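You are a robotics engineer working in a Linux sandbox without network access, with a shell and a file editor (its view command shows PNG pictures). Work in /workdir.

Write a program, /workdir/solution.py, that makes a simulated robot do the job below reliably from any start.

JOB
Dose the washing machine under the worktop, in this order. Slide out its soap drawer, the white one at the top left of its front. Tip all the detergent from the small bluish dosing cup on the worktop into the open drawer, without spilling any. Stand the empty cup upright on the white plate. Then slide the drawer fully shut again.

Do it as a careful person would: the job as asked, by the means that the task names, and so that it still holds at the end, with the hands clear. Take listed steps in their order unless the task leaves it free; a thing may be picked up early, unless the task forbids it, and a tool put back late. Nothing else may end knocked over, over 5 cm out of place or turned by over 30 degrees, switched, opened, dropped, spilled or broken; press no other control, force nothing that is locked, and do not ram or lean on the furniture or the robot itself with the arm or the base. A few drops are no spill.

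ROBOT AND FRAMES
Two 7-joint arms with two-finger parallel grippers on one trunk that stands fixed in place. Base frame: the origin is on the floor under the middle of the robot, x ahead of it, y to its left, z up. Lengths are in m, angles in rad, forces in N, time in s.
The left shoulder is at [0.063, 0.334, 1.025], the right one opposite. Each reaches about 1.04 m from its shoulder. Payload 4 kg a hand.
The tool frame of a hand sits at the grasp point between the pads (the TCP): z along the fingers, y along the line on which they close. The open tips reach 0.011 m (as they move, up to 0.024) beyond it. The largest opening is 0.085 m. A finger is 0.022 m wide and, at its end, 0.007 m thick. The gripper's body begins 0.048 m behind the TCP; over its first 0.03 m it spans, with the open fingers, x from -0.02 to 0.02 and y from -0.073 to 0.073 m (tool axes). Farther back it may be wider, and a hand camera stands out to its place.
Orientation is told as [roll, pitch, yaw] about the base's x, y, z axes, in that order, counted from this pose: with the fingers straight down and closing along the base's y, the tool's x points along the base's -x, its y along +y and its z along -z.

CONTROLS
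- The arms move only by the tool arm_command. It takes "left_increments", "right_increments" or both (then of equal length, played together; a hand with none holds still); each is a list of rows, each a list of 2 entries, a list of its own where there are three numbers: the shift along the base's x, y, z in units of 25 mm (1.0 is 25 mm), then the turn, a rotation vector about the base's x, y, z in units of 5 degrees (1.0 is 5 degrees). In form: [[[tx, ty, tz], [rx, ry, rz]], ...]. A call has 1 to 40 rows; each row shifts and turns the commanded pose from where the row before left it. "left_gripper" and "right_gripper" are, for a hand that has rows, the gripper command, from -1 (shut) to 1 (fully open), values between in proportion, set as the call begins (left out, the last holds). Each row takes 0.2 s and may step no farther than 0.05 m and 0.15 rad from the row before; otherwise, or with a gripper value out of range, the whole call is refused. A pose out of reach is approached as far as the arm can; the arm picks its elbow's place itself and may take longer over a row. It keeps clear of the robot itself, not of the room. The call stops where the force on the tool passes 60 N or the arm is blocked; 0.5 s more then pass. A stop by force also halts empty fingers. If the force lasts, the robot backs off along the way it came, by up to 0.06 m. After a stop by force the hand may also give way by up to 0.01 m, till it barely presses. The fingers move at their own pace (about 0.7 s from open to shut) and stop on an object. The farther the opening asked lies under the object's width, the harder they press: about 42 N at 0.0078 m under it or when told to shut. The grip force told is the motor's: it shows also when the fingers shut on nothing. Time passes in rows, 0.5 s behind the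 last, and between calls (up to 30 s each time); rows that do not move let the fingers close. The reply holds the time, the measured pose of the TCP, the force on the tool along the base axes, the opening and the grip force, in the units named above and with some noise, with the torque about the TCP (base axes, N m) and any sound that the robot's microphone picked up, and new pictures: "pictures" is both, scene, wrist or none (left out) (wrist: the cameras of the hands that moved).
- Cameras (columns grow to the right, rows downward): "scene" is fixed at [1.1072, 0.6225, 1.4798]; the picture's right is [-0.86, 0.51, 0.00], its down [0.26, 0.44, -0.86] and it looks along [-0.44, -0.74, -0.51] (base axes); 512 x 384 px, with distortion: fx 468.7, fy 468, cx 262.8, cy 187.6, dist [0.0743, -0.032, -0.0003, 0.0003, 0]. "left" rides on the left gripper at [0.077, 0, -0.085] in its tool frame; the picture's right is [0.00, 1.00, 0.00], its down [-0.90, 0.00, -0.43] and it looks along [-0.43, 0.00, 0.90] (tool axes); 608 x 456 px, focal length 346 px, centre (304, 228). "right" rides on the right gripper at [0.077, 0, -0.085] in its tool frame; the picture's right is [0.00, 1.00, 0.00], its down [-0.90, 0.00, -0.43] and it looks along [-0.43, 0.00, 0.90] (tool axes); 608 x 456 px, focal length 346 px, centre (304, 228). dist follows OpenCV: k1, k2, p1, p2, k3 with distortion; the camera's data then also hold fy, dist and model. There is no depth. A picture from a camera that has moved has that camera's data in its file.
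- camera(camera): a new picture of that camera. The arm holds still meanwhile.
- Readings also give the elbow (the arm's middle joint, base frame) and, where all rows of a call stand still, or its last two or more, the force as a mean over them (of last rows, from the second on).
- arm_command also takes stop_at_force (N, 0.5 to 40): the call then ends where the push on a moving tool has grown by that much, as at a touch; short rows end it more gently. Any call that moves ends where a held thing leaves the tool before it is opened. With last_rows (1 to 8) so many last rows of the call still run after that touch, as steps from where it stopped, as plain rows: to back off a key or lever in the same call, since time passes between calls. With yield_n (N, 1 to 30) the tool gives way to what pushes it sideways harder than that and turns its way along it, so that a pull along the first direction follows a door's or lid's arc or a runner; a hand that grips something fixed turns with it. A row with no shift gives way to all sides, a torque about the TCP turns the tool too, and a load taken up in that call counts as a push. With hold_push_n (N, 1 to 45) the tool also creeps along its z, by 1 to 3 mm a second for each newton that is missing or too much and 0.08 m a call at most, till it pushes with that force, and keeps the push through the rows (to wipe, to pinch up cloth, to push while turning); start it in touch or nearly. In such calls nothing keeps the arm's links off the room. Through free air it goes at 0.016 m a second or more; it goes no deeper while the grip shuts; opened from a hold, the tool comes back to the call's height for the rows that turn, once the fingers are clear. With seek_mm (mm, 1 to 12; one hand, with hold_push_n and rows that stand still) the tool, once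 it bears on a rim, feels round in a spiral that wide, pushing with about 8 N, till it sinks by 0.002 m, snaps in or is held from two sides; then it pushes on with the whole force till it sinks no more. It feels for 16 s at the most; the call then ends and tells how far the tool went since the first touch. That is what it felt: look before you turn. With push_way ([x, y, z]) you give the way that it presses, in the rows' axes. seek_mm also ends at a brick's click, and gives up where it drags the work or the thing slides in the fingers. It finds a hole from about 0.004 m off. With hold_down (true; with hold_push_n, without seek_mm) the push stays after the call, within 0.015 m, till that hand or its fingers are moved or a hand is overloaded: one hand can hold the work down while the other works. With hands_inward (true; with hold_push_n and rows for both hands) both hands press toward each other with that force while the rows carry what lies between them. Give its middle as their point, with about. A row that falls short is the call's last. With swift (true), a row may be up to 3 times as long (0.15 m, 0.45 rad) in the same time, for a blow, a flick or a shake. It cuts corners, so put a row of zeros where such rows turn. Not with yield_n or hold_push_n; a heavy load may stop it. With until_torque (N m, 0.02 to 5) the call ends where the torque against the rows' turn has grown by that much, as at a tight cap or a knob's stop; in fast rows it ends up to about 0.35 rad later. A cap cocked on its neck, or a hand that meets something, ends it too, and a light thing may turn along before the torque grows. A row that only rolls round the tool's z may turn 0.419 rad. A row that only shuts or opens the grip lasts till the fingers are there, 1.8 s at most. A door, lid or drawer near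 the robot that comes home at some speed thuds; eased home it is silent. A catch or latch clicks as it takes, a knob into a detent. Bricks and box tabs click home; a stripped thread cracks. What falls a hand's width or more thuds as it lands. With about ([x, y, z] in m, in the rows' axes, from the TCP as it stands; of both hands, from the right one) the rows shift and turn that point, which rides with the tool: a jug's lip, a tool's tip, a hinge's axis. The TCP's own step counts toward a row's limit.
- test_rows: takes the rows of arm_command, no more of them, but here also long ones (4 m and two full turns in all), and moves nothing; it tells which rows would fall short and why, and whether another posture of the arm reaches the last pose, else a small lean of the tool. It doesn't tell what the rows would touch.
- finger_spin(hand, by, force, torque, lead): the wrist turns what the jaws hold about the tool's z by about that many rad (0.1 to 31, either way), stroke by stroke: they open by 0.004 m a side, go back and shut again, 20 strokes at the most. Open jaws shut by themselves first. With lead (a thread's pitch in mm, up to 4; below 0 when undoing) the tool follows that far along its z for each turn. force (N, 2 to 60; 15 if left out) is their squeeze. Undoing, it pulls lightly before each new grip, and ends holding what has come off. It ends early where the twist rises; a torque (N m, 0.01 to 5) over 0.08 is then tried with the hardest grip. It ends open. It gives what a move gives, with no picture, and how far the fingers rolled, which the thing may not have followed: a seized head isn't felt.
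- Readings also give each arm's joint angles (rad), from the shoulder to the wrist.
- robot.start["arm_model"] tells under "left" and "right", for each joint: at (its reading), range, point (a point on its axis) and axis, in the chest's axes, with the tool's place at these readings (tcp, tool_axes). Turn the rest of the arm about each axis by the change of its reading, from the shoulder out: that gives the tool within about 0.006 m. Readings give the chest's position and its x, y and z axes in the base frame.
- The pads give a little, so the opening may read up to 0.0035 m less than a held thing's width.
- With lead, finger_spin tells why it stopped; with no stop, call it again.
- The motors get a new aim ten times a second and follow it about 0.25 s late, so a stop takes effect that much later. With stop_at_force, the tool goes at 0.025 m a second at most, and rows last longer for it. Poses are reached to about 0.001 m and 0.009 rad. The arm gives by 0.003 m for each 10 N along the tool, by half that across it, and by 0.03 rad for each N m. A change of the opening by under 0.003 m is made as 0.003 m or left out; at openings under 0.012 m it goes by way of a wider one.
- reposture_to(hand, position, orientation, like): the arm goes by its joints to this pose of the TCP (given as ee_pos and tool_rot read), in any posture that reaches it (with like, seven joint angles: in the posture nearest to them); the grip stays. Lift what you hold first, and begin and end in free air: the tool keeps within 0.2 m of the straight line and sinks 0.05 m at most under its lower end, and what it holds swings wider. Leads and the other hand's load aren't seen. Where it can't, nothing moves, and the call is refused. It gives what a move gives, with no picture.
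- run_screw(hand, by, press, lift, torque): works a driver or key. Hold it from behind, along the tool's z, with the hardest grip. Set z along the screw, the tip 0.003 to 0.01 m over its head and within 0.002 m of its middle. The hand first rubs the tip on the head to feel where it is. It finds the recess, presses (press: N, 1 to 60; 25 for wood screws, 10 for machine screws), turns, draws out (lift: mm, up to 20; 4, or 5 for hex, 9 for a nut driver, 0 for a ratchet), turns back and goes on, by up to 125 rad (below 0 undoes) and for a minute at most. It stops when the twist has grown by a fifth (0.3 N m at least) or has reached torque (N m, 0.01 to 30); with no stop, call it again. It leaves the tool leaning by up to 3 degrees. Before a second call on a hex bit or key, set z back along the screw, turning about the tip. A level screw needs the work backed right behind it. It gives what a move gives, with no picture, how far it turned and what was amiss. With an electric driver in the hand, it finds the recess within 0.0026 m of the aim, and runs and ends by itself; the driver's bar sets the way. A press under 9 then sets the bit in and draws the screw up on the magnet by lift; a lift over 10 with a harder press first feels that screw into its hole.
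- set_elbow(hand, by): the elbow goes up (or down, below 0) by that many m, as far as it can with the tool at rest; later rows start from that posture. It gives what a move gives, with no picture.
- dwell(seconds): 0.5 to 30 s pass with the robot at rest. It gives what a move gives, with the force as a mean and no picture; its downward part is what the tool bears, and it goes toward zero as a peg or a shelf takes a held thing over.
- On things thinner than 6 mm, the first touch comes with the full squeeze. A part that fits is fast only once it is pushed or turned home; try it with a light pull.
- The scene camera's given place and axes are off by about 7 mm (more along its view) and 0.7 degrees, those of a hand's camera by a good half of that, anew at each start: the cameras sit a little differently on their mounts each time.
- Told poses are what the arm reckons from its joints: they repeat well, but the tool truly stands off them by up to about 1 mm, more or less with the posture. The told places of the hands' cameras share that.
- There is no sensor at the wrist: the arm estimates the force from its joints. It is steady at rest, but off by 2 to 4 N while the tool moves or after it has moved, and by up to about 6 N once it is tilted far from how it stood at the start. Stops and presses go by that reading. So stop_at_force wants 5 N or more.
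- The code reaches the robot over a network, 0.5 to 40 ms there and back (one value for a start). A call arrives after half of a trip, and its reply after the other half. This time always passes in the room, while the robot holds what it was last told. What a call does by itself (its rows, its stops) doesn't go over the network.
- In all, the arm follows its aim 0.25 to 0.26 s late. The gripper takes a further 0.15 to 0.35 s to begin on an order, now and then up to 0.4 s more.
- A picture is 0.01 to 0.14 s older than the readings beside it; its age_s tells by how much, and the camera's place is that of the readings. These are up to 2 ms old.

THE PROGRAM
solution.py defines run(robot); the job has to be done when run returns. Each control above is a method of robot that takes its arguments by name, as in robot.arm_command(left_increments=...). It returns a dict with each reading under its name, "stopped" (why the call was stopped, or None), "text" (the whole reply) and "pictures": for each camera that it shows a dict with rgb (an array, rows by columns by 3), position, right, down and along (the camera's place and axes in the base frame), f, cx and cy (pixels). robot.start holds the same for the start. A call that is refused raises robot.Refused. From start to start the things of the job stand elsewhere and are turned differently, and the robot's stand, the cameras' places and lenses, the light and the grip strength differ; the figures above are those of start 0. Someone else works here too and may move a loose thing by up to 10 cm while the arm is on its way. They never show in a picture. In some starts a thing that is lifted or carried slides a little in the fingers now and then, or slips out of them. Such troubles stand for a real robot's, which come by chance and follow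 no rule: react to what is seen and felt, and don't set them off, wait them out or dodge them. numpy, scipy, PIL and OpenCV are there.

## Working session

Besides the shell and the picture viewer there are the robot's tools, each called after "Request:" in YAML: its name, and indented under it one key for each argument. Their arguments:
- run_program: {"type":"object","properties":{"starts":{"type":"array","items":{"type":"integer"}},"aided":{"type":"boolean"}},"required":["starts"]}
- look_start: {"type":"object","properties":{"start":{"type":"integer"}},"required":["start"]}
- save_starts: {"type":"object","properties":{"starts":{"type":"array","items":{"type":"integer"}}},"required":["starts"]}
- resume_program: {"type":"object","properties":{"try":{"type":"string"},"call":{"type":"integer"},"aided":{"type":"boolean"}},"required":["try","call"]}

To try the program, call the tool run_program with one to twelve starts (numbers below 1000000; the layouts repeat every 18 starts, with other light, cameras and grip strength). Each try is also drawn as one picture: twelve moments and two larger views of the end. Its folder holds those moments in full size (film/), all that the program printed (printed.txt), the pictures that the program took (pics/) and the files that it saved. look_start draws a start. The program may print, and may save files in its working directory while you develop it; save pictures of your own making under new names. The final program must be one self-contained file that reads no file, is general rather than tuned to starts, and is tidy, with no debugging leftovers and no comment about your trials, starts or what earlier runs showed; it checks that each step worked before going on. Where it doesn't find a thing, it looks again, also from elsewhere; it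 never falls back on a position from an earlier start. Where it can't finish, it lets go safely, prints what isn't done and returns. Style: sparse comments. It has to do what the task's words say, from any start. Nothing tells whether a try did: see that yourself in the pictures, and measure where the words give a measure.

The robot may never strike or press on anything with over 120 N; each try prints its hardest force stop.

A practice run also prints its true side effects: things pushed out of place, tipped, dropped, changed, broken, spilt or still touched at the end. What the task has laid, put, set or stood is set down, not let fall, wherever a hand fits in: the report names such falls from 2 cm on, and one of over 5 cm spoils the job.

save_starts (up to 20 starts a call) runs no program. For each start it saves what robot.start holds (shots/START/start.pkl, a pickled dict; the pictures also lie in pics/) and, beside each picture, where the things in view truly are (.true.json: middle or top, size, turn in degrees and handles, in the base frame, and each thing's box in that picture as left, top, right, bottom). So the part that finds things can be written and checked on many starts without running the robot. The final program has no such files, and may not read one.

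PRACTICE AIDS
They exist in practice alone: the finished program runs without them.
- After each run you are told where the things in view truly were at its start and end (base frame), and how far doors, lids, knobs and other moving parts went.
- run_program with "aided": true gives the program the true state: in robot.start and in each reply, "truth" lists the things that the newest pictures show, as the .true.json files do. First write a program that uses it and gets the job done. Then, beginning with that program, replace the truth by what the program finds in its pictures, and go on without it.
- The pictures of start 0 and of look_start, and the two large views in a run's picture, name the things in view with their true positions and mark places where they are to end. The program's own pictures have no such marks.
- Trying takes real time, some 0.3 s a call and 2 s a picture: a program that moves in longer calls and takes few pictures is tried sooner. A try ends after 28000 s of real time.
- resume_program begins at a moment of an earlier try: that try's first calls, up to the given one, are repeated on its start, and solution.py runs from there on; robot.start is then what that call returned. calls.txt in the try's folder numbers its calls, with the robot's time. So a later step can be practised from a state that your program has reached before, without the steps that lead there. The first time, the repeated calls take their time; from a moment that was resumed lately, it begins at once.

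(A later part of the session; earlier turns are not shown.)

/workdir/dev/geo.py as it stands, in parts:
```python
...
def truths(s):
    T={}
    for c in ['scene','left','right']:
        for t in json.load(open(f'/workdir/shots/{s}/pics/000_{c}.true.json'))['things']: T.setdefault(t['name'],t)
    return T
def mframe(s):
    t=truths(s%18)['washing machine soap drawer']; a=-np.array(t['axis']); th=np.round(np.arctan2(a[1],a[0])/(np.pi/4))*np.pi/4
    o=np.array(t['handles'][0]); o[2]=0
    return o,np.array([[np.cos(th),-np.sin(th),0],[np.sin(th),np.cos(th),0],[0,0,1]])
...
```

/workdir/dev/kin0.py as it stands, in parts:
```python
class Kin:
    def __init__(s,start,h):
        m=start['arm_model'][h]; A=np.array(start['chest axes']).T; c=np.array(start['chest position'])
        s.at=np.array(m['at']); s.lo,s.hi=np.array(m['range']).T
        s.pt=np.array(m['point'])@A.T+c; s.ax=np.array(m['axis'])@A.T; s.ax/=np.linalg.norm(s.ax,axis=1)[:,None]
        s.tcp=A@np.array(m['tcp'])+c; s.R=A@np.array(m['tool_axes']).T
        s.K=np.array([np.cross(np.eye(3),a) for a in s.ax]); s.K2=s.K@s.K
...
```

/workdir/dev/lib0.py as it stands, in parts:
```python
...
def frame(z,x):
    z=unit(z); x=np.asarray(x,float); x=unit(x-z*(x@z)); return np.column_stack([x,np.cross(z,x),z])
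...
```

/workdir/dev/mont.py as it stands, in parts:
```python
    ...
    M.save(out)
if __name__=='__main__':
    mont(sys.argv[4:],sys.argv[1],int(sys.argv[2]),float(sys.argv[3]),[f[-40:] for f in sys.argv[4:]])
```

```bash
mkdir -p /workdir/src; cd /workdir; cat > src/a_head.py <<'E'
"""Dose the washing machine: open the soap drawer, pour, stand the cup on the plate, shut the drawer.

Kitchen frame: origin on the floor under the shut drawer's handle, x into the machine, y to its
left, z up. Only the shapes of things are given here; their places come from the pictures.
"""
import itertools

import cv2
import numpy as np
from scipy.optimize import least_squares
from scipy.spatial.transform import Rotation

TOP = 0.90                      # worktop
FACE = 0.024                    # x of the shut drawer's face
HANDLE_Z, HANDLE_THICK = 0.7535, 0.023
DRAWER_TOP, PULL = 0.822, 0.18
BAY_Y, BAY_FRONT = 0.04, 0.046  # main wash compartment
CUP_FOOT, CUP_RIM, CUP_H = 0.0245, 0.028, 0.06
PLATE_R, PLATE_RIM, PLATE_WELL = 0.09, 0.92, 0.908
GRASP_H = 0.031
WIDE = 0.085
DEG = np.pi / 180

# Boxes as x0, x1, y0, y1, z0, z1.
ROOM = np.array([
    [-0.002, 0.7, -3, 3, 0.858, TOP],        # worktop
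    [0.021, 0.7, -3, 3, 0, TOP],             # fronts
    [-0.005, 0.1, -0.5, -0.14, 0.72, 0.82],  # dial and keys
    [-0.06, 0.1, -0.45, 0.06, 0, 0.69],      # porthole
    [-0.13, 0.1, -0.48, -0.36, 0, 0.58],     # its handle
    [-0.305, 0.1, 0.113, 0.72, 0, 0.775],    # dishwasher door
    [0.0, 0.7, -3, -0.49, 0, 2.5],           # oven tower
    [-0.05, 0.7, -3, -0.53, 0, 2.5],         # its handles
    [-0.05, 0.7, 1.13, 3, 0, 2.5],           # tall cupboard
    [0.22, 0.7, -3, 3, 1.44, 2.5],           # wall cabinets
    [0.40, 0.7, 0.22, 1.2, 0, 1.5],          # plants and tap
    [0.57, 0.7, -3, 3, 0, 2.5],              # wall
])
TRUNK = np.array([[-0.10, 0.175, -0.47, 0.47, 0, 0.745], [-0.09, -0.02, -0.035, 0.035, 0, 2.0]])

# Balls (x, y, z, radius) that cover a hand behind its fingers, in the tool frame.
HAND = np.array([
    [0, 0, -0.072, 0.026], [0, 0.052, -0.08, 0.018], [0, -0.052, -0.08, 0.018],
    [-0.035, 0, -0.1, 0.023], [0.084, 0, -0.102, 0.024], [0, 0, -0.115, 0.04], [0, 0, -0.15, 0.04],
    [0.06, 0.028, -0.157, 0.026], [0.06, -0.028, -0.157, 0.026],
    [0, 0, -0.19, 0.045], [0, 0, -0.23, 0.048], [0, 0, -0.27, 0.058], [0, 0, -0.31, 0.068],
])


class Failed(Exception):
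    """A step cannot be finished."""


class Lost(Failed):
    """The cup has left the fingers."""


def shift(x, y=None, z=None):
    T = np.eye(4)
    T[:3, 3] = x if y is None else (x, y, z)
    return T


def turn(axis, angle):
    T = np.eye(4)
    T[:3, :3] = Rotation.from_rotvec(np.multiply(axis, angle)).as_matrix()
    return T


X, Y, Z = np.eye(3)
DOWN = np.diag([-1.0, 1, -1, 1])


def aim(yaw, pitch, roll=0.0):
    """Fingers toward yaw and pitch below level; with no roll the camera is on top."""
    return turn(Z, yaw) @ turn(Y, pitch + np.pi / 2) @ turn(Z, np.pi + roll)


def apply(T, points):
    return points @ np.swapaxes(T[..., :3, :3], -1, -2) + T[..., None, :3, 3] if T.ndim > 2 \
        else points @ T[:3, :3].T + T[:3, 3]


def rotvec(A, B):
    """The turn from pose A to pose B, in the outer axes."""
    R = B[..., :3, :3] @ np.swapaxes(A[..., :3, :3], -1, -2)
    return Rotation.from_matrix(R.reshape(-1, 3, 3)).as_rotvec().reshape(R.shape[:-1])


def between(A, B, parts, spin=None):
    """Poses at the given parts of the straight way from A to B."""
    parts = np.asarray(parts)[:, None]
    spin = rotvec(A, B) if spin is None else spin
    T = np.tile(np.eye(4), (len(parts), 1, 1))
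    T[:, :3, :3] = Rotation.from_rotvec(parts * spin).as_matrix() @ A[:3, :3]
    T[:, :3, 3] = A[:3, 3] + parts * (B[:3, 3] - A[:3, 3])
    return T


def line(A, B, n, spin=None):
    return between(A, B, np.arange(1, n + 1) / n, spin)


def box_distance(points, boxes):
    d = np.maximum(boxes[:, 0::2] - points[..., None, :], points[..., None, :] - boxes[:, 1::2])
    d = np.maximum(d, 0)
    return np.sqrt(np.einsum('...i,...i->...', d, d).min(-1))


def rod_distance(points, a, b):
    d, ab = points - a, b - a
    t = np.clip((d * ab).sum(-1) / (ab * ab).sum(-1), 0, 1)
    return np.linalg.norm(d - t[..., None] * ab, axis=-1)


def tip_reach(gap):
    """How far the finger tips stand beyond the TCP."""
    return 0.024 - 0.013 * (gap / WIDE) ** 2.2


def hand_balls(gap):
    """The hand's balls; the first four are the pads."""
    y = gap / 2
    fingers = [[0, s * y0, z, r] for y0, z, r in [
        (y + 0.004, tip_reach(gap) - 0.01, 0.012), (y + 0.005, -0.012, 0.013),
        (y + 0.013, -0.038, 0.02), (0.046 + 0.12 * gap, -0.06, 0.018)] for s in (1, -1)]
    return np.vstack([fingers, HAND])
E
cat > src/b_arm.py <<'E'


class Arm:
    """Kinematic model of one arm. All methods work on batches of postures."""

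    def __init__(self, start, name):
        model = start['arm_model'][name]
        axes, origin = np.array(start['chest axes']).T, np.array(start['chest position'])
        self.name = name
        self.at = np.array(model['at'])
        self.low, self.high = np.array(model['range']).T
        self.points = np.array(model['point']) @ axes.T + origin
        self.axes = np.array(model['axis']) @ axes.T
        self.axes /= np.linalg.norm(self.axes, axis=1)[:, None]
        self.skew = np.array([np.cross(np.eye(3), a) for a in self.axes])
        self.tcp = axes @ model['tcp'] + origin
        self.tool = Rotation.from_matrix(axes @ np.array(model['tool_axes']).T).as_matrix()
        self.shoulder = np.array([*self.points[0, :2], self.points[1, 2]])

    def forward(self, q):
        n, d = len(q), (q - self.at)[:, :, None, None]
        turns = np.eye(3) + np.sin(d) * self.skew + (1 - np.cos(d)) * (self.skew @ self.skew)
        R, t = np.tile(np.eye(3), (n, 1, 1)), np.zeros((n, 3))
        points, axes = np.empty((n, 7, 3)), np.empty((n, 7, 3))
        for j in range(7):
            points[:, j], axes[:, j] = R @ self.points[j] + t, R @ self.axes[j]
            R = R @ turns[:, j]
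            t = points[:, j] - R @ self.points[j]
        T = np.tile(np.eye(4), (n, 1, 1))
        T[:, :3, :3], T[:, :3, 3] = R @ self.tool, R @ self.tcp + t
        return T, points, axes

    def step(self, q, goal, ease=0.0):
        """One least-norm step toward the goal, as the robot's controller takes it."""
        T, points, axes = self.forward(q)
        miss = np.hstack([goal[:, :3, 3] - T[:, :3, 3], 0.3 * rotvec(T, goal)])
        Jt = np.concatenate([np.cross(axes, T[:, None, :3, 3] - points), 0.3 * axes], 2)
        J = Jt.transpose(0, 2, 1)
        away = ease * (np.clip(q, self.low + 0.35, self.high - 0.35) - q)[..., None]
        dq = (away + Jt @ np.linalg.solve(J @ Jt + 1e-4 * np.eye(6), miss[..., None] - J @ away))[..., 0]
        dq *= (0.5 / np.maximum(np.abs(dq).max(1), 0.5))[:, None]
        return np.clip(q + dq, self.low, self.high), np.linalg.norm(miss, axis=1)

    def postures(self, goals, near, tries):
        """Different postures that reach the goals: (index of the goal, posture)."""
        wrists = apply(goals, np.array([[0, 0, -0.31]]))[:, 0] - self.shoulder
        span = np.linalg.norm(wrists, axis=1)
        index = np.repeat(np.flatnonzero((span > 0.25) & (span < 0.73)), tries)
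        if not len(index):
            return index, np.empty((0, 7))
        rng = np.random.default_rng(0)
        q = rng.uniform([-0.9, -0.3, -1.5, 0.8, -2.6, -1.6, -2.6], [0.9, 1.4, 1.5, 2.0, 2.6, 1.6, 2.6],
                        (len(index), 7))
        q[:, 0] += np.sign(self.axes[0, 2]) * np.arctan2(wrists[index, 1], wrists[index, 0])
        q[::tries] = near
        for k in range(24):
            q, miss = self.step(q, goals[index], 0.5 * (k < 21))
        keep = np.flatnonzero(miss < 1e-3)
        _, first = np.unique(np.c_[index[keep], np.round(q[keep] / 0.4)], axis=0, return_index=True)
        return index[keep[first]], q[keep[first]]

    def slack(self, q):
        return np.minimum(q - self.low, self.high - q).min(1)


class Space:
    """What one arm has to keep clear of."""

    def __init__(self, arm, kitchen, boxes, rods, gap=WIDE, pads=True, held=None):
        self.arm, self.into_kitchen, self.boxes, self.rods = arm, np.linalg.inv(kitchen), boxes, rods
        self.hand = hand_balls(gap)[0 if pads else 4:]
        if held is not None:
            self.hand = np.vstack([self.hand, [*held[:3, 3] + held[:3, 2] * CUP_H / 2, 0.03]])

    def balls(self, q):
        T, joints, _ = self.arm.forward(q)
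        w = np.linspace(0, 1, 6)[:5, None]
        fore = joints[:, 3, None] * (1 - w) + joints[:, 5, None] * w
        upper = joints[:, 1, None] * (0.8 - 0.8 * w) + joints[:, 3, None] * (0.2 + 0.8 * w)
        radii = np.r_[self.hand[:, 3], 0.09, 0.075, 0.07, 0.07, 0.07, np.full(5, 0.075)]
        return np.concatenate([apply(T, self.hand[:, :3]), fore, upper], 1), radii, joints

    def clearance(self, q):
        balls, radii, joints = self.balls(q)
        n = len(self.hand)
        d = np.minimum(box_distance(apply(self.into_kitchen, balls), self.boxes),
                       box_distance(balls, TRUNK) - 0.015)
        for a, b, r in self.rods:
            d = np.minimum(d, rod_distance(balls, a, b) - r)
        shoulder = self.arm.shoulder
        d[:, :-5] = np.minimum(d[:, :-5], rod_distance(balls[:, :-5], shoulder - 0.3 * Z, shoulder) - 0.07)
        d[:, :n] = np.minimum(d[:, :n], rod_distance(balls[:, :n], shoulder, joints[:, 3, None]) - 0.07)
        return (d - radii).min(1)

    def strain(self, q):
        """Zero for an easy posture, growing near limits and obstacles, infinite if unusable."""
        slack, room = self.arm.slack(q), self.clearance(q)
        cost = (np.maximum(0.4 - slack, 0) / 0.15) ** 2 + (np.maximum(0.015 - room, 0) / 0.012) ** 2
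        return np.where((slack < 0.1) | (room < 0.003), np.inf, cost)

    def trace(self, q, paths):
        """Follow one path of poses from each posture; gives the last postures and the worst strain."""
        q, worst = q.copy(), np.zeros(len(q))
        for k in range(paths.shape[1]):
            live = np.flatnonzero(np.isfinite(worst))
            if not len(live):
                break
            new = q[live]
            for _ in range(3):
                new, miss = self.arm.step(new, paths[live, k], 0.1)
            swing = np.abs(new - q[live]).max(1)
            cost = self.strain(new) + (np.maximum(swing - 0.3, 0) / 0.15) ** 2
            worst[live] = np.where(miss < 0.002, np.maximum(worst[live], cost), np.inf)
            q[live] = new
        return q, worst

    def route(self, start, goal):
        """Corners of a free way in joint space, or None."""
        ends = np.array([start, goal])
        room = self.clearance(ends)

        def free(a, b):
            q = np.linspace(a, b, int(np.abs(b - a).max() / 0.05) + 2)
            away = np.abs(q[:, None] - ends)[..., :6].max(2)
            need = np.minimum((room - 0.004 + 0.04 * away).min(1), 0.03)
            return (self.clearance(q) > need).all()

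        if free(start, goal):
            return [goal]
        rng = np.random.default_rng(0)
        trees = [[(start, None)], [(goal, None)]]

        def grow(tree, target):
            i = int(np.argmin([np.abs(q - target) @ JOINT_WEIGHT for q, _ in tree]))
            for _ in range(8):
                q = tree[i][0]
                part = 0.5 / max(np.abs(target - q).max(), 0.5)
                if not free(q, q + part * (target - q)):
                    return i, False
                tree.append((q + part * (target - q), i))
                i = len(tree) - 1
                if part == 1:
                    return i, True
            return i, False

        def branch(tree, i):
            return [] if i is None else branch(tree, tree[i][1]) + [tree[i][0]]

        for k in range(300):
            target = start + rng.random() * (goal - start) + rng.normal(0, 0.35 + k / 300, 7)
            target = np.clip(target, self.arm.low + 0.3, self.arm.high - 0.3)
            i, _ = grow(trees[k % 2], target)
            j, met = grow(trees[1 - k % 2], trees[k % 2][i][0])
            if met:
                i, j = (j, i) if k % 2 else (i, j)
                way, corners, i = branch(trees[0], i) + branch(trees[1], j)[::-1], [], 0
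                while i < len(way) - 1:
                    i = next(j for j in range(len(way) - 1, i, -1) if j == i + 1 or free(way[i], way[j]))
                    corners.append(way[i])
                return corners
        return None


JOINT_WEIGHT = np.array([1, 1, 0.6, 0.7, 0.4, 0.5, 0.15])
E
cat > dev/feas.py <<'E'
import sys,time,pickle; sys.path.insert(0,'dev')
from geo import mframe,truths
exec(open('src/a_head.py').read()+open('src/b_arm.py').read())
np.set_printoptions(precision=2,suppress=True,linewidth=170)
for s in range(18):
    d=pickle.load(open(f'shots/{s}/start.pkl','rb')); o,M=mframe(s); K=np.eye(4); K[:3,:3]=M; K[:3,3]=o
    arms={h:Arm(d,h) for h in ('left','right')}
    for h,arm in arms.items():
        t0=time.time(); oth=arms['left' if h=='right' else 'right'].shoulder
        sp=Space(arm,K,ROOM,[(oth-.3*Z,oth+.3*Z,.08)],gap=.04,pads=False)
        opts=list(itertools.product([0,20,-20,35,-35,50,-50,65,-65],[0,10,20],[90,-90]))
        paths=[]
        for y,p,r in opts:
            G=shift(-.003,0,HANDLE_Z)@aim(y*DEG,p*DEG,r*DEG)
            paths.append(K@np.array([shift(-u,0,0)@G for u in [.05,0,.045,.09,.135,.18,.22]]+[shift(-.22,0,.05)@G]))
        paths=np.array(paths); i,q=arm.postures(paths[:,0],arm.at,16)
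        qe,w=sp.trace(q,paths[i])
        out=[]
        for p in [0,10,20]:
            c=[(round(float(w[k]),1),opts[i[k]][0]) for k in range(len(i)) if opts[i[k]][1]==p and np.isfinite(w[k])]
            b={}
            for cc,y in sorted(c): b.setdefault(y,cc)
            out.append(dict(list(b.items())[:4]))
        print(s,h,out,round(time.time()-t0,1))
E
python3 dev/feas.py
```

```text
0 left [{}, {}, {65: 0.3, -20: 1.5, 50: 3.3}] 0.1
0 right [{}, {0: 1.0}, {0: 0.0, 20: 0.0, 35: 0.0, 50: 0.0}] 0.1
1 left [{}, {0: 3.4}, {-20: 0.1, 65: 0.4, 50: 4.0}] 0.1
1 right [{}, {}, {20: 0.0, 35: 0.0, 50: 0.0, 65: 0.3}] 0.1
2 left [{}, {}, {65: 3.9}] 0.1
2 right [{}, {}, {65: 0.3}] 0.0
3 left [{}, {}, {35: 0.3, 65: 0.3, 20: 1.0}] 0.1
3 right [{}, {}, {20: 0.8}] 0.1
4 left [{}, {65: 0.6, 0: 1.2, 20: 1.8}, {-20: 0.0, 50: 0.0, 65: 0.3, 35: 1.0}] 0.1
4 right [{}, {0: 0.3, 20: 0.5, 65: 0.6}, {0: 0.0, 20: 0.0, 35: 0.0, 50: 0.0}] 0.1
5 left [{}, {}, {}] 0.0
5 right [{}, {0: 0.3}, {-20: 0.0, 0: 0.0, 20: 1.7}] 0.1
6 left [{}, {0: 0.3, 20: 0.5, 35: 0.6}, {0: 0.0, 20: 0.0, 35: 0.0, 50: 0.0}] 0.1
6 right [{}, {0: 0.3, 20: 0.5, 35: 1.7}, {-20: 0.0, 0: 0.0, 20: 0.1, 35: 2.7}] 0.1
7 left [{}, {0: 3.2}, {-20: 0.1, 65: 0.4, 50: 4.0}] 0.1
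7 right [{}, {}, {20: 0.0, 35: 0.0, 50: 0.0, 65: 0.3}] 0.1
8 left [{}, {0: 0.3, 50: 0.6, 65: 0.6, 20: 2.5}, {-20: 0.0, 65: 0.3, 0: 0.7, 50: 1.2}] 0.1
8 right [{}, {20: 0.5, 35: 0.6, 50: 0.6, 65: 0.6}, {20: 0.0, 35: 0.0, 50: 0.0, 65: 0.3}] 0.1
9 left [{}, {}, {}] 0.1
9 right [{}, {}, {0: 0.3}] 0.1
10 left [{}, {0: 3.3}, {65: 0.3, -20: 0.4, 50: 0.8, 35: 3.9}] 0.1
10 right [{}, {0: 0.3}, {0: 0.0, 20: 0.0, 35: 0.0, 50: 0.0}] 0.1
11 left [{}, {65: 0.6, 0: 1.5, 20: 3.9}, {-20: 0.0, 65: 0.3, 50: 0.9, 0: 2.4}] 0.1
11 right [{}, {20: 0.5, 65: 0.6}, {20: 0.0, 35: 0.0, 50: 0.0, 0: 0.2}] 0.1
12 left [{}, {}, {65: 3.9}] 0.1
12 right [{}, {}, {65: 0.3}] 0.1
13 left [{}, {}, {}] 0.0
13 right [{}, {0: 0.3, 20: 0.5}, {-20: 0.0, 0: 0.0, 20: 0.0, 35: 4.4}] 0.1
14 left [{}, {65: 0.6, 0: 1.6, 20: 3.9}, {-20: 0.0, 65: 0.3, 50: 0.9, 0: 2.4}] 0.1
14 right [{}, {20: 0.5, 65: 0.6}, {20: 0.0, 35: 0.0, 50: 0.0, 0: 0.2}] 0.1
15 left [{}, {}, {65: 3.9}] 0.1
15 right [{}, {}, {65: 0.3}] 0.1
16 left [{}, {0: 0.3, 20: 0.5, 35: 0.6}, {0: 0.0, 20: 0.0, 35: 0.0, 50: 0.0}] 0.1
16 right [{}, {0: 0.3, 20: 0.5, 35: 1.7}, {0: 0.0, 20: 0.1, -20: 0.2, 35: 2.7}] 0.1
17 left [{}, {}, {}] 0.0
17 right [{}, {0: 0.3, 20: 0.5}, {-20: 0.0, 0: 0.0, 20: 0.0, 35: 4.4}] 0.1
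```

```bash
cd /workdir; python3 - <<'E'
s=open('src/a_head.py').read()
s=s.replace("""    [-0.06, 0.1, -0.45, 0.06, 0, 0.69],      # porthole
""","""    [-0.055, 0.1, -0.34, -0.05, 0, 0.67],    # porthole
    [-0.055, 0.1, -0.44, 0.05, 0, 0.61],
""")
open('src/a_head.py','w').write(s)
s=open('dev/feas.py').read()
s=s.replace("[0,10,20],[90,-90]))","[0,10,20,28],[90,-90],[-.03,0,.03]))").replace("for y,p,r in opts","for y,p,r,v in opts").replace("shift(-.003,0,HANDLE_Z)","shift(-.003,v,HANDLE_Z)").replace(".18,.22]]+[shift(-.22,0,.05)",".175,.205]]+[shift(-.205,0,.05)").replace("for p in [0,10,20]:","for p in [0,10,20,28]:").replace("[:4]","[:3]")
open('dev/feas.py','w').write(s)
E
python3 dev/feas.py | grep -E '^(0|1|2|3|5|9|13) '
```

```text
0 left [{}, {0: 3.7}, {-35: 0.1, 65: 0.3, -20: 1.1}, {-50: 0.0, -35: 0.0, -65: 0.5}] 0.6
0 right [{}, {0: 0.2}, {0: 0.0, 20: 0.0, 35: 0.0}, {0: 0.0, 20: 0.0, 35: 0.0}] 0.4
1 left [{0: 0.8}, {65: 0.5, 0: 1.5}, {-20: 0.0, -35: 0.1, 65: 0.3}, {-50: 0.0, -35: 0.0, -20: 0.1}] 0.5
1 right [{}, {20: 0.0, 65: 0.5, 0: 2.2}, {0: 0.0, 20: 0.0, 35: 0.0}, {0: 0.0, 20: 0.0, 35: 0.0}] 0.4
2 left [{}, {}, {65: 3.2}, {-65: 0.5, -50: 0.8}] 0.4
2 right [{}, {}, {50: 0.3, 65: 0.3}, {50: 0.0, 65: 0.5}] 0.2
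3 left [{}, {}, {20: 0.0, 35: 0.0, 50: 0.3}, {20: 0.0, 35: 0.0, 50: 0.0}] 0.5
3 right [{}, {}, {20: 0.0, -20: 0.5, 35: 0.6}, {-20: 0.0, 0: 0.0, 20: 0.0}] 0.4
5 left [{}, {}, {}, {}] 0.1
5 right [{0: 0.0, 20: 3.0}, {0: 0.0, 20: 0.0}, {-20: 0.0, 0: 0.0, 20: 0.0}, {-50: 0.0, -35: 0.0, -20: 0.0}] 0.4
9 left [{}, {}, {20: 1.3, -35: 2.7, 0: 3.4}, {35: 0.0, -50: 0.3, -65: 0.5}] 0.5
9 right [{}, {}, {0: 0.0, -35: 0.1, -20: 0.4}, {-50: 0.0, -35: 0.0, -20: 0.0}] 0.3
13 left [{}, {}, {}, {-50: 0.3, -65: 0.5}] 0.1
13 right [{0: 0.0, 20: 0.0}, {0: 0.0, 20: 0.0, 35: 0.3}, {-20: 0.0, 0: 0.0, 20: 0.0}, {-50: 0.0, -35: 0.0, -20: 0.0}] 0.4
```

```bash
cd /workdir; cat > src/c_plan.py <<'E'


def handle_grasp(yaw, pitch, roll, y):
    """Pose that pinches the handle from above and below, and the opening at which it bites."""
    T = aim(yaw, pitch, roll)
    along, up = T[:3, 2], T[:3, 1] * np.sign(T[2, 1])
    corner = FACE - 0.002 - 0.007 * up[0]
    gap = np.cos(pitch) * (HANDLE_THICK + (corner + 0.002) * np.tan(pitch) / np.cos(yaw))
    tip = np.array([corner - 0.011 * abs(np.sin(yaw)), y, HANDLE_Z + HANDLE_THICK / 2])
    return shift(tip - tip_reach(gap) * along - gap / 2 * up) @ T, gap


def finger_lead(T, gap):
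    """How far the foremost corner of the fingers lies beyond the TCP along x."""
    return np.abs(T[0, :3]) @ [0.011, gap / 2 + 0.007, tip_reach(gap)]


def cup_grasp(spot, yaw, pitch):
    return shift(spot[0], spot[1], spot[2] + GRASP_H) @ aim(yaw, pitch)


def hover(grasp):
    """Behind and above a cup grasp, with the fingers higher than the cup."""
    back = np.array([*grasp[:2, 2], 0])
    return shift(-0.085 * back / np.linalg.norm(back) + 0.075 * Z) @ grasp


def pour_poses(upright, held, side, opening, tilts):
    """Tool poses that tip the cup toward `side` with its lip over the middle of the compartment."""
    toward = np.array([np.cos(side), np.sin(side), 0])
    lip_at = np.array([(BAY_FRONT - opening) / 2, BAY_Y, 0]) - POUR_LEAD * toward
    R = Rotation.from_rotvec(np.outer(tilts, np.cross(Z, toward))).as_matrix()
    foot = upright[:3, :3] @ held[:3, 3]
    lip = foot + CUP_H * Z + CUP_RIM * toward
    balls = hand_balls(2 * CUP_RIM)[:15]
    parts = np.vstack([balls[:, :3] @ upright[:3, :3].T, foot + CUP_FOOT * toward]) - lip
    under = (np.r_[balls[:, 3], 0.006] - R[:, 2] @ parts.T).max(1)
    T = np.tile(np.eye(4), (len(tilts), 1, 1))
    T[:, :3, :3] = R @ upright[:3, :3]
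    T[:, :3, 3] = lip_at - R @ lip
    T[:, 2, 3] += DRAWER_TOP + 0.014 + np.maximum.accumulate(np.maximum(under, 0.02)[::-1])[::-1]
    return T


def heading(T):
    return np.arctan2(T[1, 2], T[0, 2])


def wrap(angle):
    return (angle + np.pi) % (2 * np.pi) - np.pi


class Plan:
    """A chain of chosen moves for one arm, with the posture and pose it ends in."""

    def __init__(self, **facts):
        self.__dict__.update(facts)

    def then(self, **facts):
        return Plan(**{**self.__dict__, **facts})


def best(plans, count, kind=lambda plan: 0, each=None):
    """The cheapest plans, with at most `each` of one kind."""
    seen, kept = {}, []
    for plan in sorted(plans, key=lambda p: p.cost):
        seen[kind(plan)] = seen.get(kind(plan), 0) + 1
        if np.isfinite(plan.cost) and seen[kind(plan)] <= (each or count):
            kept.append(plan)
    return kept[:count]


POUR_LEAD = 0.012
FULL_TILT = 120 * DEG
CARRY_Z = TOP + GRASP_H + 0.075
E
cat > src/e_job.py <<'E'


class Job:
    def __init__(self, robot):
        self.robot, self.now = robot, robot.start
        self.arms = {name: Arm(robot.start, name) for name in ('left', 'right')}
        self.kitchen = None
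        self.cup = self.plate = None    # foot of each, in the kitchen frame
        self.opening = 0.0
        self.held = None                # (hand, cup's pose in the tool frame)
        self.todo = ['open the drawer', 'pour the detergent', 'stand the cup on the plate', 'shut the drawer']

    # Readings and plain moves; poses are in the kitchen frame.

    def joints(self, hand):
        return np.array(self.now[hand + '_joint angles'])

    def gap(self, hand):
        return self.now[hand + '_finger_gap']

    def force(self, hand):
        return self.kitchen[:3, :3].T @ self.now[hand + '_ft_force']

    def pose(self, hand):
        T = shift(self.now[hand + '_ee_pos'])
        T[:3, :3] = Rotation.from_euler('xyz', self.now[hand + '_tool_rot']).as_matrix()
        return np.linalg.inv(self.kitchen) @ T @ DOWN

    def rows(self, poses):
        poses = self.kitchen @ np.asarray(poses)
        shifts = np.diff(poses[:, :3, 3], axis=0) / 0.025
        return np.stack([shifts, rotvec(poses[:-1], poses[1:]) / (5 * DEG)], 1).tolist()

    def play(self, hand, poses, **options):
        """Run through the poses from the first of them; tells whether a stop ended the move."""
        rows = self.rows(poses)
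        for k in range(0, len(rows), 40):
            self.now = self.robot.arm_command(**{hand + '_increments': rows[k:k + 40]}, **options)
            if self.held and self.gap(self.held[0]) < 2 * CUP_FOOT - 0.001:
                self.held = None
                raise Lost('the cup slipped out of the fingers')
            if self.now['stopped']:
                return True
        return False

    def move(self, hand, goal, speed=0.12, spin=None):
        """A smooth straight move through free air."""
        start = self.pose(hand)
        spin = rotvec(start, goal) if spin is None else spin
        length = max(np.linalg.norm(goal[:3, 3] - start[:3, 3]), 0.25 * np.linalg.norm(spin))
        t = np.linspace(0, 1, int(1.5 * length / (0.2 * speed)) + 3)
        self.play(hand, between(start, goal, t * t * (3 - 2 * t), spin))
        self.expect(hand, goal)

    def expect(self, hand, goal):
        here = self.pose(hand)
        if np.linalg.norm(here[:3, 3] - goal[:3, 3]) > 0.008 or np.linalg.norm(rotvec(here, goal)) > 0.06:
            raise Failed(f'the {hand} hand did not get where it was sent ({self.now["stopped"]})')

    def slide(self, hand, by, step, **options):
        """A shift from the commanded pose, for moves in contact."""
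        parts = np.linspace(0, 1, int(np.linalg.norm(by) / step) + 2)
        return self.play(hand, [shift(part * np.asarray(by)) for part in parts], **options)

    def grip(self, hand, gap):
        self.now = self.robot.arm_command(**{hand + '_increments': [[[0, 0, 0], [0, 0, 0]]],
                                             hand + '_gripper': 2 * gap / WIDE - 1})

    # Planning.

    def space(self, hand, *, cup=True, drawer=True, transit=False, **hand_state):
        boxes = [*ROOM]
        if drawer and self.opening > 0.005:
            boxes.append([FACE - self.opening, 0.1, -0.105, 0.105, 0.728, DRAWER_TOP])
        if drawer:
            boxes.append([-0.002 - self.opening, 0.1, -0.06, 0.06, 0.742, 0.765])
        if transit:
            boxes.append([0.02, 0.7, -3, 3, 0, TOP + CUP_H])
        for spot, r, top in [(self.plate, PLATE_R, PLATE_RIM), (cup and self.cup, CUP_RIM + 0.015, TOP + 0.08)]:
            if isinstance(spot, np.ndarray):
                boxes += [[spot[0] - a, spot[0] + a, spot[1] - b, spot[1] + b, 0, top]
                          for a, b in r * np.array([[1, 0.55], [0.55, 1], [0.8, 0.8]])]
        other = self.arms[OTHER[hand]]
        rods = [(other.shoulder - 0.3 * Z, other.shoulder + 0.3 * Z, 0.08)]
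        if transit:
            T, joints, _ = other.forward(self.joints(other.name)[None])
            chain = [other.shoulder, joints[0, 3], joints[0, 5], T[0, :3, 3]]
            rods += [(a, b, 0.09) for a, b in zip(chain, chain[1:])]
        return Space(self.arms[hand], self.kitchen, np.array(boxes), rods, **hand_state)

    def begin(self, hand, options, tries=12):
        """Plans that start at the `pose` of each option, one for every posture that reaches it."""
        near = self.joints(hand)
        index, postures = self.arms[hand].postures(self.kitchen @ np.array([o['pose'] for o in options]),
                                                   near, tries)
        strain = self.space(hand, gap=options[0].get('gap', WIDE)).strain(postures) if len(index) else []
        return [Plan(**options[i], hand=hand, q=q, first=q, entry=options[i]['pose']).then(
            cost=options[i]['cost'] + s + 0.08 * np.abs(q - near) @ JOINT_WEIGHT)
            for i, q, s in zip(index, postures, strain) if np.isfinite(s)]

    def extend(self, plans, space, options):
        """Carry each plan on along each of the paths that `options` gives for it."""
        tries = [(plan, option) for plan in plans for option in options(plan)]
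        if not tries:
            return []
        q, strain = space.trace(np.array([plan.q for plan, _ in tries]),
                                self.kitchen @ np.array([option['path'] for _, option in tries]))
        return [plan.then(**option).then(q=q[k], pose=option['path'][-1],
                                         cost=plan.cost + strain[k] + option.get('cost', 0))
                for k, (plan, option) in enumerate(tries) if np.isfinite(strain[k])]

    def here(self, hand, **facts):
        return [Plan(hand=hand, q=self.joints(hand), first=self.joints(hand), pose=self.pose(hand), cost=0, **facts)]

    def pull_plans(self, hand):
        options = []
        for yaw, pitch, roll, y in itertools.product([0, 15, -15, 30, -30, 42, -42, 54, -54], [0, 10, 18, 24],
                                                     [90, -90], [0, 0.03, -0.03]):
            grasp, bite = handle_grasp(yaw * DEG, pitch * DEG, roll * DEG, y)
            options.append(dict(pose=shift(-0.07, 0, 0.02) @ grasp, grasp=grasp, bite=bite, gap=0.05,
                                cost=(bite - 0.02) ** 2 * 5e3 + (yaw / 70) ** 2 + 8 * abs(y)))
        pull = PULL - self.opening
        for o in options:
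            o.update(pose=shift(-self.opening * X) @ o['pose'], grasp=shift(-self.opening * X) @ o['grasp'])

        def paths(plan):
            out = shift(-pull - 0.03, 0, 0) @ plan.grasp
            yield dict(path=np.concatenate([[shift(-0.04 * X) @ plan.grasp, plan.grasp],
                                            line(plan.grasp, out, 5), line(out, shift(0.1 * Z) @ out, 2)]))
        return self.extend(self.begin(hand, options), self.space(hand, drawer=False, gap=0.05, pads=False), paths)

    def push_plans(self, hand):
        options = []
        for yaw, pitch, roll in itertools.product([0, 20, -20, 40, -40], [15, 28, 40], [0, 90, -90, 180]):
            T = aim(yaw * DEG, pitch * DEG, roll * DEG)
            home = shift(FACE - finger_lead(T, 0), 0, 0.797 - tip_reach(0) * T[2, 2]) @ T
            options.append(dict(pose=shift(-self.opening - 0.035, 0, 0.08) @ home, home=home, gap=0,
                                cost=(yaw / 45) ** 2 + (pitch / 50) ** 2))

        def paths(plan):
            low = shift(-0.08 * Z) @ plan.pose
            yield dict(path=np.concatenate([line(plan.pose, low, 2), line(low, plan.home, 5),
                                            [shift(-0.06 * X) @ plan.home]]))
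        return self.extend(self.begin(hand, options), self.space(hand, drawer=False, gap=0, pads=False), paths)

    def grasp_plans(self, hand):
        options = []
        for yaw, pitch in itertools.product(range(-120, 121, 15), [22, 32, 44]):
            grasp = cup_grasp(self.cup, yaw * DEG, pitch * DEG)
            options.append(dict(pose=hover(grasp), grasp=grasp, pitch=pitch * DEG, cost=(pitch - 22) / 60,
                                held=np.linalg.inv(grasp) @ shift(self.cup)))
        return best(self.descend(self.begin(hand, options)), 60, lambda p: id(p.grasp), 3)

    def descend(self, plans):
        def paths(plan):
            up = shift((CARRY_Z - plan.grasp[2, 3]) * Z) @ plan.grasp
            yield dict(path=np.concatenate([line(plan.pose, plan.grasp, 3), line(plan.grasp, up, 2)]))
        return self.extend(plans, self.space(plans[0].hand, cup=False), paths) if plans else []

    def carries(self, plan, spot, span=150):
        """Level ways for the held cup to above a spot, ending with the hand turned in different ways."""
        for yaw in np.arange(-120, 121, 15) * DEG:
            spin = wrap(yaw - heading(plan.pose))
            if abs(spin) < span * DEG:
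                end = turn(Z, spin) @ plan.pose
                end[:3, 3] = *(spot[:2] - (end[:3, :3] @ plan.held[:3, 3])[:2]), CARRY_Z
                yield line(plan.pose, end, 10, spin * Z), spin

    def pour_plans(self, plans):
        if not plans:
            return []
        space = self.space(plans[0].hand, cup=False, gap=2 * CUP_RIM, held=plans[0].held)
        bay = np.array([(BAY_FRONT - self.opening) / 2, BAY_Y])

        def carries(plan):
            for path, spin in self.carries(plan, bay):
                yield dict(path=path, over_bay=path[-1], cost=0.15 * abs(spin))

        def pours(plan):
            for side in np.array([90, -90, 68, -68, 45, -45, 110, -110]) * DEG:
                toward = heading(plan.pose) + side
                path = pour_poses(plan.pose, plan.held, toward, self.opening, np.linspace(0, FULL_TILT, 10))
                yield dict(path=np.concatenate([line(plan.pose, path[0], 3), path[1:]]), toward=toward,
                           cost=0.6 * abs(abs(side) - 80 * DEG) + 15 * (path[-1, 2, 3] - 0.9), poised=plan.q)
        plans = best(self.extend(plans, space, carries), 150, lambda p: id(p.first), 5)
        plans = best(self.extend(plans, space, pours), 60, lambda p: id(p.first), 4)
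        return [plan.then(q=plan.poised, pose=plan.over_bay) for plan in plans]

    def place_plans(self, plans, spot):
        if not plans:
            return []

        def paths(plan):
            for path, spin in self.carries(plan, spot):
                down = shift((spot[2] + 0.003 - (path[-1] @ plan.held)[2, 3]) * Z) @ path[-1]
                yield dict(path=np.concatenate([path, line(path[-1], down, 2), line(down, hover(down), 3)]),
                           over_spot=path[-1], cost=0.15 * abs(spin))
        return best(self.extend(plans, self.space(plans[0].hand, cup=False), paths), 20, lambda p: id(p.first), 1)


OTHER = {'left': 'right', 'right': 'left'}
E
cat > dev/feas.py <<'E'
import sys,time,pickle; sys.path.insert(0,'dev')
from geo import mframe,truths
exec(''.join(open(f'src/{f}.py').read() for f in ['a_head','b_arm','c_plan','e_job']))
np.set_printoptions(precision=2,suppress=True,linewidth=170)
class Rb: pass
def mk(s):
    r=Rb(); r.start=pickle.load(open(f'shots/{s}/start.pkl','rb')); o,M=mframe(s); K=np.eye(4); K[:3,:3]=M; K[:3,3]=o
    j=Job(r); j.kitchen=K; T=truths(s); f=lambda n,z:np.r_[((np.array(T[n]['centre'])-o)@M)[:2],z]
    j.cup=f('detergent dosing cup',TOP); j.plate=f('white side plate',PLATE_WELL); return j
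ang=lambda T:(round(heading(T)/DEG),round(-np.arcsin(T[2,2])/DEG))
if __name__=='__main__':
  for s in range(18):
    j=mk(s); t0=time.time(); out=[]
    b=best([p for h in j.arms for p in j.pull_plans(h)],1); out+=['pull']+[(p.hand[0],round(p.cost,1),ang(p.grasp)) for p in b]
    j.opening=PULL
    b=best([p for h in j.arms for p in j.push_plans(h)],1); out+=['push']+[(p.hand[0],round(p.cost,1),ang(p.home)) for p in b]
    t1=time.time()
    for h in j.arms:
        g=j.grasp_plans(h); p=j.pour_plans(g); pl=j.place_plans(p,j.plate)
        out+=[h[0],len(g),len(p)]+[(round(p.cost,1),ang(p.grasp),ang(p.over_bay)[0],round(wrap(p.toward-heading(p.over_bay))/DEG),ang(p.over_spot)[0]) for p in pl[:1]]
    print(s,*[str(o).replace('np.float64','') for o in out],round(t1-t0,1),round(time.time()-t1,1))
E
python3 dev/feas.py
```

```text
0 pull ('r', (0.8), (0, 24)) push ('r', (0.5), (0, 15)) l 27 60 ((0.9), (15, 32), 30, 68, 30) r 52 26 ((1.6), (15, 22), 15, -68, 45) 1.3 2.3
1 pull ('r', (0.8), (15, 18)) push ('r', (0.6), (20, 15)) l 60 60 ((0.8), (0, 22), -15, 68, 0) r 44 30 ((1.8), (-15, 32), 30, 90, 30) 1.5 2.9
2 pull ('r', (1.9), (42, 24)) push ('l', (6.2), (-40, 15)) l 60 24 ((1.3), (-75, 22), -45, 90, 0) r 45 0 0.8 2.1
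3 pull ('r', (0.7), (0, 24)) push ('r', (0.3), (0, 15)) l 60 17 ((2.1), (-60, 44), -60, -45, -60) r 60 60 ((1.5), (-30, 22), -15, -68, 30) 1.2 2.8
4 pull ('r', (0.3), (0, 0)) push ('r', (0.3), (0, 15)) l 0 0 r 51 60 ((1.3), (-30, 22), 15, 90, 90) 1.7 1.6
5 pull ('r', (0.3), (0, 0)) push ('r', (0.3), (0, 15)) l 42 13 ((1.1), (-75, 22), -45, 90, 0) r 57 60 ((0.6), (0, 22), 0, 68, 0) 0.8 2.7
6 pull ('r', (0.3), (0, 0)) push ('r', (0.3), (0, 15)) l 0 0 r 57 42 ((1.3), (-45, 22), 0, 90, 0) 1.6 1.6
7 pull ('r', (0.8), (15, 18)) push ('r', (0.6), (20, 15)) l 51 60 ((0.7), (-15, 22), -15, 68, 0) r 46 34 ((1.8), (-15, 32), 30, 90, 30) 1.5 2.9
8 pull ('r', (0.6), (15, 0)) push ('l', (0.5), (-20, 15)) l 60 60 ((0.9), (0, 22), 0, 68, 15) r 46 14 ((1.9), (-30, 22), 30, -68, 45) 1.7 2.8
9 pull ('r', (0.8), (-15, 24)) push ('r', (0.5), (0, 15)) l 6 15 ((1.8), (-15, 22), 30, 68, 15) r 60 8 ((2.0), (-45, 22), -15, -90, 75) 1.1 1.4
10 pull ('r', (0.7), (15, 18)) push ('r', (0.4), (0, 15)) l 60 60 r 60 48 1.6 3.2
11 pull ('r', (0.5), (15, 10)) push ('r', (0.4), (0, 15)) l 60 60 ((1.7), (0, 22), 0, 68, 15) r 49 38 ((1.4), (15, 22), 15, -68, 15) 1.7 2.8
12 pull ('r', (1.9), (42, 24)) push ('l', (6.2), (-40, 15)) l 60 12 ((1.2), (-30, 22), -45, 90, 0) r 30 0 0.7 1.8
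13 pull ('r', (0.3), (0, 0)) push ('r', (0.4), (0, 15)) l 27 15 ((1.1), (-60, 22), -45, 90, 0) r 24 60 ((0.6), (0, 22), 0, 68, 0) 1.0 2.2
14 pull ('r', (0.5), (15, 10)) push ('r', (0.4), (0, 15)) l 36 60 ((0.6), (0, 22), 0, 68, 0) r 56 54 ((1.3), (45, 22), 15, 90, 15) 1.7 2.9
15 pull ('r', (1.9), (42, 24)) push ('l', (6.1), (-40, 15)) l 60 11 ((1.2), (0, 22), -45, 90, 0) r 6 0 0.8 1.3
16 pull ('l', (0.3), (0, 0)) push ('r', (0.3), (0, 15)) l 9 26 ((1.3), (-15, 22), 0, -90, 15) r 45 45 ((1.6), (-60, 22), -15, -90, -15) 1.7 1.9
17 pull ('r', (0.3), (0, 0)) push ('r', (0.4), (0, 15)) l 60 20 ((1.1), (-60, 22), -45, 90, 0) r 60 60 ((0.7), (-15, 22), -15, 68, 0) 1.0 3.0
```

```bash
cd /workdir; python3 - <<'E'
s=open('src/a_head.py').read()
s=s.replace("GRASP_H = 0.031\n","GRASP_H = 0.034\n")
open('src/a_head.py','w').write(s)
s=open('src/c_plan.py').read()
s=s.replace("""    return shift(spot[0], spot[1], spot[2] + GRASP_H) @ aim(yaw, pitch)
""","""    return shift(spot + GRASP_H * Z) @ aim(yaw, pitch) @ shift(-0.004 * Z)
""")
s=s.replace("CARRY_Z = TOP + GRASP_H + 0.075","CARRY_Z = TOP + GRASP_H + 0.06")
s=s.replace('''def heading(T):''','''def viewpoint(eye, target, roll):
    """Tool pose that puts the hand's camera at `eye`, looking at `target`."""
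    d = np.subtract(target, eye)
    camera = shift(eye) @ aim(np.arctan2(d[1], d[0]), np.arctan2(-d[2], np.hypot(d[0], d[1])), roll)
    return camera @ turn(Y, 0.445) @ shift(-0.077, 0, 0.085)


def heading(T):''')
open('src/c_plan.py','w').write(s)
s=open('src/e_job.py').read()
s=s.replace("""        pull = PULL - self.opening
        for o in options:
            o.update(pose=shift(-self.opening * X) @ o['pose'], grasp=shift(-self.opening * X) @ o['grasp'])
""","").replace("shift(-pull - 0.03, 0, 0)","shift(-PULL - 0.03, 0, 0)")
s=s.replace("""        for yaw, pitch, roll in itertools.product([0, 20, -20, 40, -40], [15, 28, 40], [0, 90, -90, 180]):
""","""        for yaw, pitch, roll, y in itertools.product([0, 20, -20, 38, -38, 52, -52], [15, 28, 40],
                                                     [0, 90, -90, 180], [0, 0.04, -0.04]):
""").replace("shift(FACE - finger_lead(T, 0), 0, 0.797","shift(FACE - finger_lead(T, 0), y, 0.797").replace("cost=(yaw / 45) ** 2 + (pitch / 50) ** 2))","cost=(yaw / 45) ** 2 + (pitch / 50) ** 2 + 8 * abs(y)))")
s=s.replace("[22, 32, 44]","[22, 28, 36, 46]").replace("cost=(pitch - 22) / 60","cost=abs(pitch - 26) / 60")
s=s.replace("hand=hand, q=q, first=q, entry","hand=hand, q=q, first=q, sweep=[q], entry")
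s=s.replace("plan.then(**option).then(q=q[k], pose=option['path'][-1],","plan.then(**option).then(q=q[k], sweep=plan.sweep + [q[k]], pose=option['path'][-1],")
s=s.replace("""        return [Plan(hand=hand, q=self.joints(hand), first=self.joints(hand), pose=self.pose(hand), cost=0, **facts)]""",
"""        q = self.joints(hand)
        return [Plan(hand=hand, q=q, first=q, sweep=[q], pose=self.pose(hand), cost=0, **facts)]""")
s=s.replace("""        for yaw in np.arange(-120, 121, 15) * DEG:
            spin = wrap(yaw - heading(plan.pose))""","""        for yaw in np.r_[np.arange(-120, 121, 15) * DEG, self.bearing(plan.hand, spot)]:
            spin = wrap(yaw - heading(plan.pose))""")
s=s.replace("""    def grasp_plans(self, hand):
        options = []
        for yaw, pitch in itertools.product(range(-120, 121, 15), [22, 28, 36, 46]):""","""    def bearing(self, hand, spot):
        d = spot[:2] - apply(np.linalg.inv(self.kitchen), self.arms[hand].shoulder)[:2]
        return np.arctan2(d[1], d[0])

    def grasp_plans(self, hand):
        options = []
        yaws = [*range(-120, 121, 15), self.bearing(hand, self.cup) / DEG]
        for yaw, pitch in itertools.product(yaws, [22, 28, 36, 46]):""")
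s=s.replace("""            for path, spin in self.carries(plan, spot):
                down = shift((spot[2] + 0.003 - (path[-1] @ plan.held)[2, 3]) * Z) @ path[-1]
                yield dict(path=np.concatenate([path, line(path[-1], down, 2), line(down, hover(down), 3)]),
                           over_spot=path[-1], cost=0.15 * abs(spin))
""","""            away = self.bearing(plan.hand, spot)
            for short in [0, 0.009, 0.018]:
                for path, spin in self.carries(plan, spot - short * np.array([np.cos(away), np.sin(away), 0])):
                    if short and abs(wrap(heading(path[-1]) - away)) > 1e-3:
                        continue
                    down = shift((spot[2] + 0.003 - (path[-1] @ plan.held)[2, 3]) * Z) @ path[-1]
                    yield dict(path=np.concatenate([path, line(path[-1], down, 2), line(down, hover(down), 3)]),
                               over_spot=path[-1], cost=0.15 * abs(spin) + 60 * short)
""")
s=s.replace("""

OTHER = {'left': 'right', 'right': 'left'}
""","")
open('src/e_job.py','w').write(s)
s=open('src/a_head.py').read()
s=s.replace("DEG = np.pi / 180\n","DEG = np.pi / 180\nOTHER = {'left': 'right', 'right': 'left'}\n")
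open('src/a_head.py','w').write(s)
E
python3 dev/feas.py
```

```text
0 pull ('r', (0.8), (0, 24)) push ('r', (0.5), (0, 15)) l 51 60 ((0.6), (15, 28), 30, 68, 30) r 60 49 ((1.2), (30, 28), 30, 90, 45) 2.3 3.6
1 pull ('r', (0.8), (15, 18)) push ('r', (0.6), (20, 15)) l 60 60 ((0.5), (0, 22), -15, 68, 0) r 60 36 ((1.2), (-15, 28), 30, 90, 30) 2.2 3.5
2 pull ('r', (1.9), (42, 24)) push ('r', (2.0), (52, 15)) l 60 14 ((1.0), (-60, 22), -45, 90, 0) r 60 0 1.1 2.3
3 pull ('r', (0.7), (0, 24)) push ('r', (0.3), (0, 15)) l 60 1 ((3.9), (-15, 28), 30, 90, 30) r 60 60 ((1.2), (-30, 22), 30, 68, 30) 1.7 2.6
4 pull ('r', (0.3), (0, 0)) push ('r', (0.3), (0, 15)) l 0 0 r 60 60 ((0.8), (15, 28), 15, 90, 30) 3.0 2.0
5 pull ('r', (0.3), (0, 0)) push ('r', (0.3), (0, 15)) l 60 7 ((0.9), (-71, 22), -45, 90, 0) r 60 60 ((0.3), (0, 22), 0, 68, 0) 1.6 3.2
6 pull ('r', (0.3), (0, 0)) push ('r', (0.3), (0, 15)) l 0 0 r 60 45 ((0.9), (-30, 22), 0, 90, 0) 2.9 1.8
7 pull ('r', (0.8), (15, 18)) push ('r', (0.6), (20, 15)) l 60 60 ((0.4), (-15, 22), -15, 68, 0) r 60 35 ((1.2), (0, 28), 30, 90, 30) 2.2 3.5
8 pull ('r', (0.6), (15, 0)) push ('l', (0.5), (-20, 15)) l 60 60 ((0.5), (-1, 22), 15, 68, 15) r 60 20 ((1.1), (-30, 22), 15, -68, 45) 2.9 3.3
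9 pull ('r', (0.8), (-15, 24)) push ('r', (0.4), (0, 15)) l 9 24 ((0.5), (-9, 22), 15, 68, 15) r 60 8 ((1.1), (0, 22), -15, -90, 75) 1.9 1.7
10 pull ('r', (0.7), (15, 18)) push ('r', (0.4), (0, 15)) l 60 60 ((1.0), (30, 22), 30, 68, 25) r 60 55 ((2.6), (15, 22), 30, 90, 64) 2.6 3.6
11 pull ('r', (0.5), (15, 10)) push ('r', (0.4), (0, 15)) l 60 60 ((0.6), (-1, 22), 15, 68, 13) r 60 52 ((0.7), (15, 22), 15, -68, 15) 2.7 3.8
12 pull ('r', (1.9), (42, 24)) push ('r', (2.0), (52, 15)) l 60 11 ((0.9), (-60, 22), -45, 90, 0) r 54 0 1.1 2.1
13 pull ('r', (0.3), (0, 0)) push ('r', (0.4), (0, 15)) l 49 11 ((0.8), (-60, 22), -45, 90, 0) r 48 60 ((0.4), (0, 22), 0, 68, 0) 2.0 3.1
14 pull ('r', (0.5), (15, 10)) push ('r', (0.4), (0, 15)) l 60 60 ((0.4), (6, 22), 0, 68, 0) r 60 56 ((0.8), (30, 22), 15, 90, 15) 2.8 3.9
15 pull ('r', (1.9), (42, 24)) push ('r', (2.0), (52, 15)) l 60 17 ((1.5), (-15, 28), -45, 90, -45) r 17 0 1.1 1.6
16 pull ('l', (0.3), (0, 0)) push ('r', (0.3), (0, 15)) l 13 31 ((0.7), (-15, 22), 0, -68, 15) r 58 37 ((1.2), (-75, 22), 0, 90, -15) 3.1 2.3
17 pull ('r', (0.3), (0, 0)) push ('r', (0.4), (0, 15)) l 60 8 ((1.2), (-45, 22), -45, 90, 0) r 60 60 ((0.4), (-15, 22), -15, 68, 0) 2.2 3.4
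```

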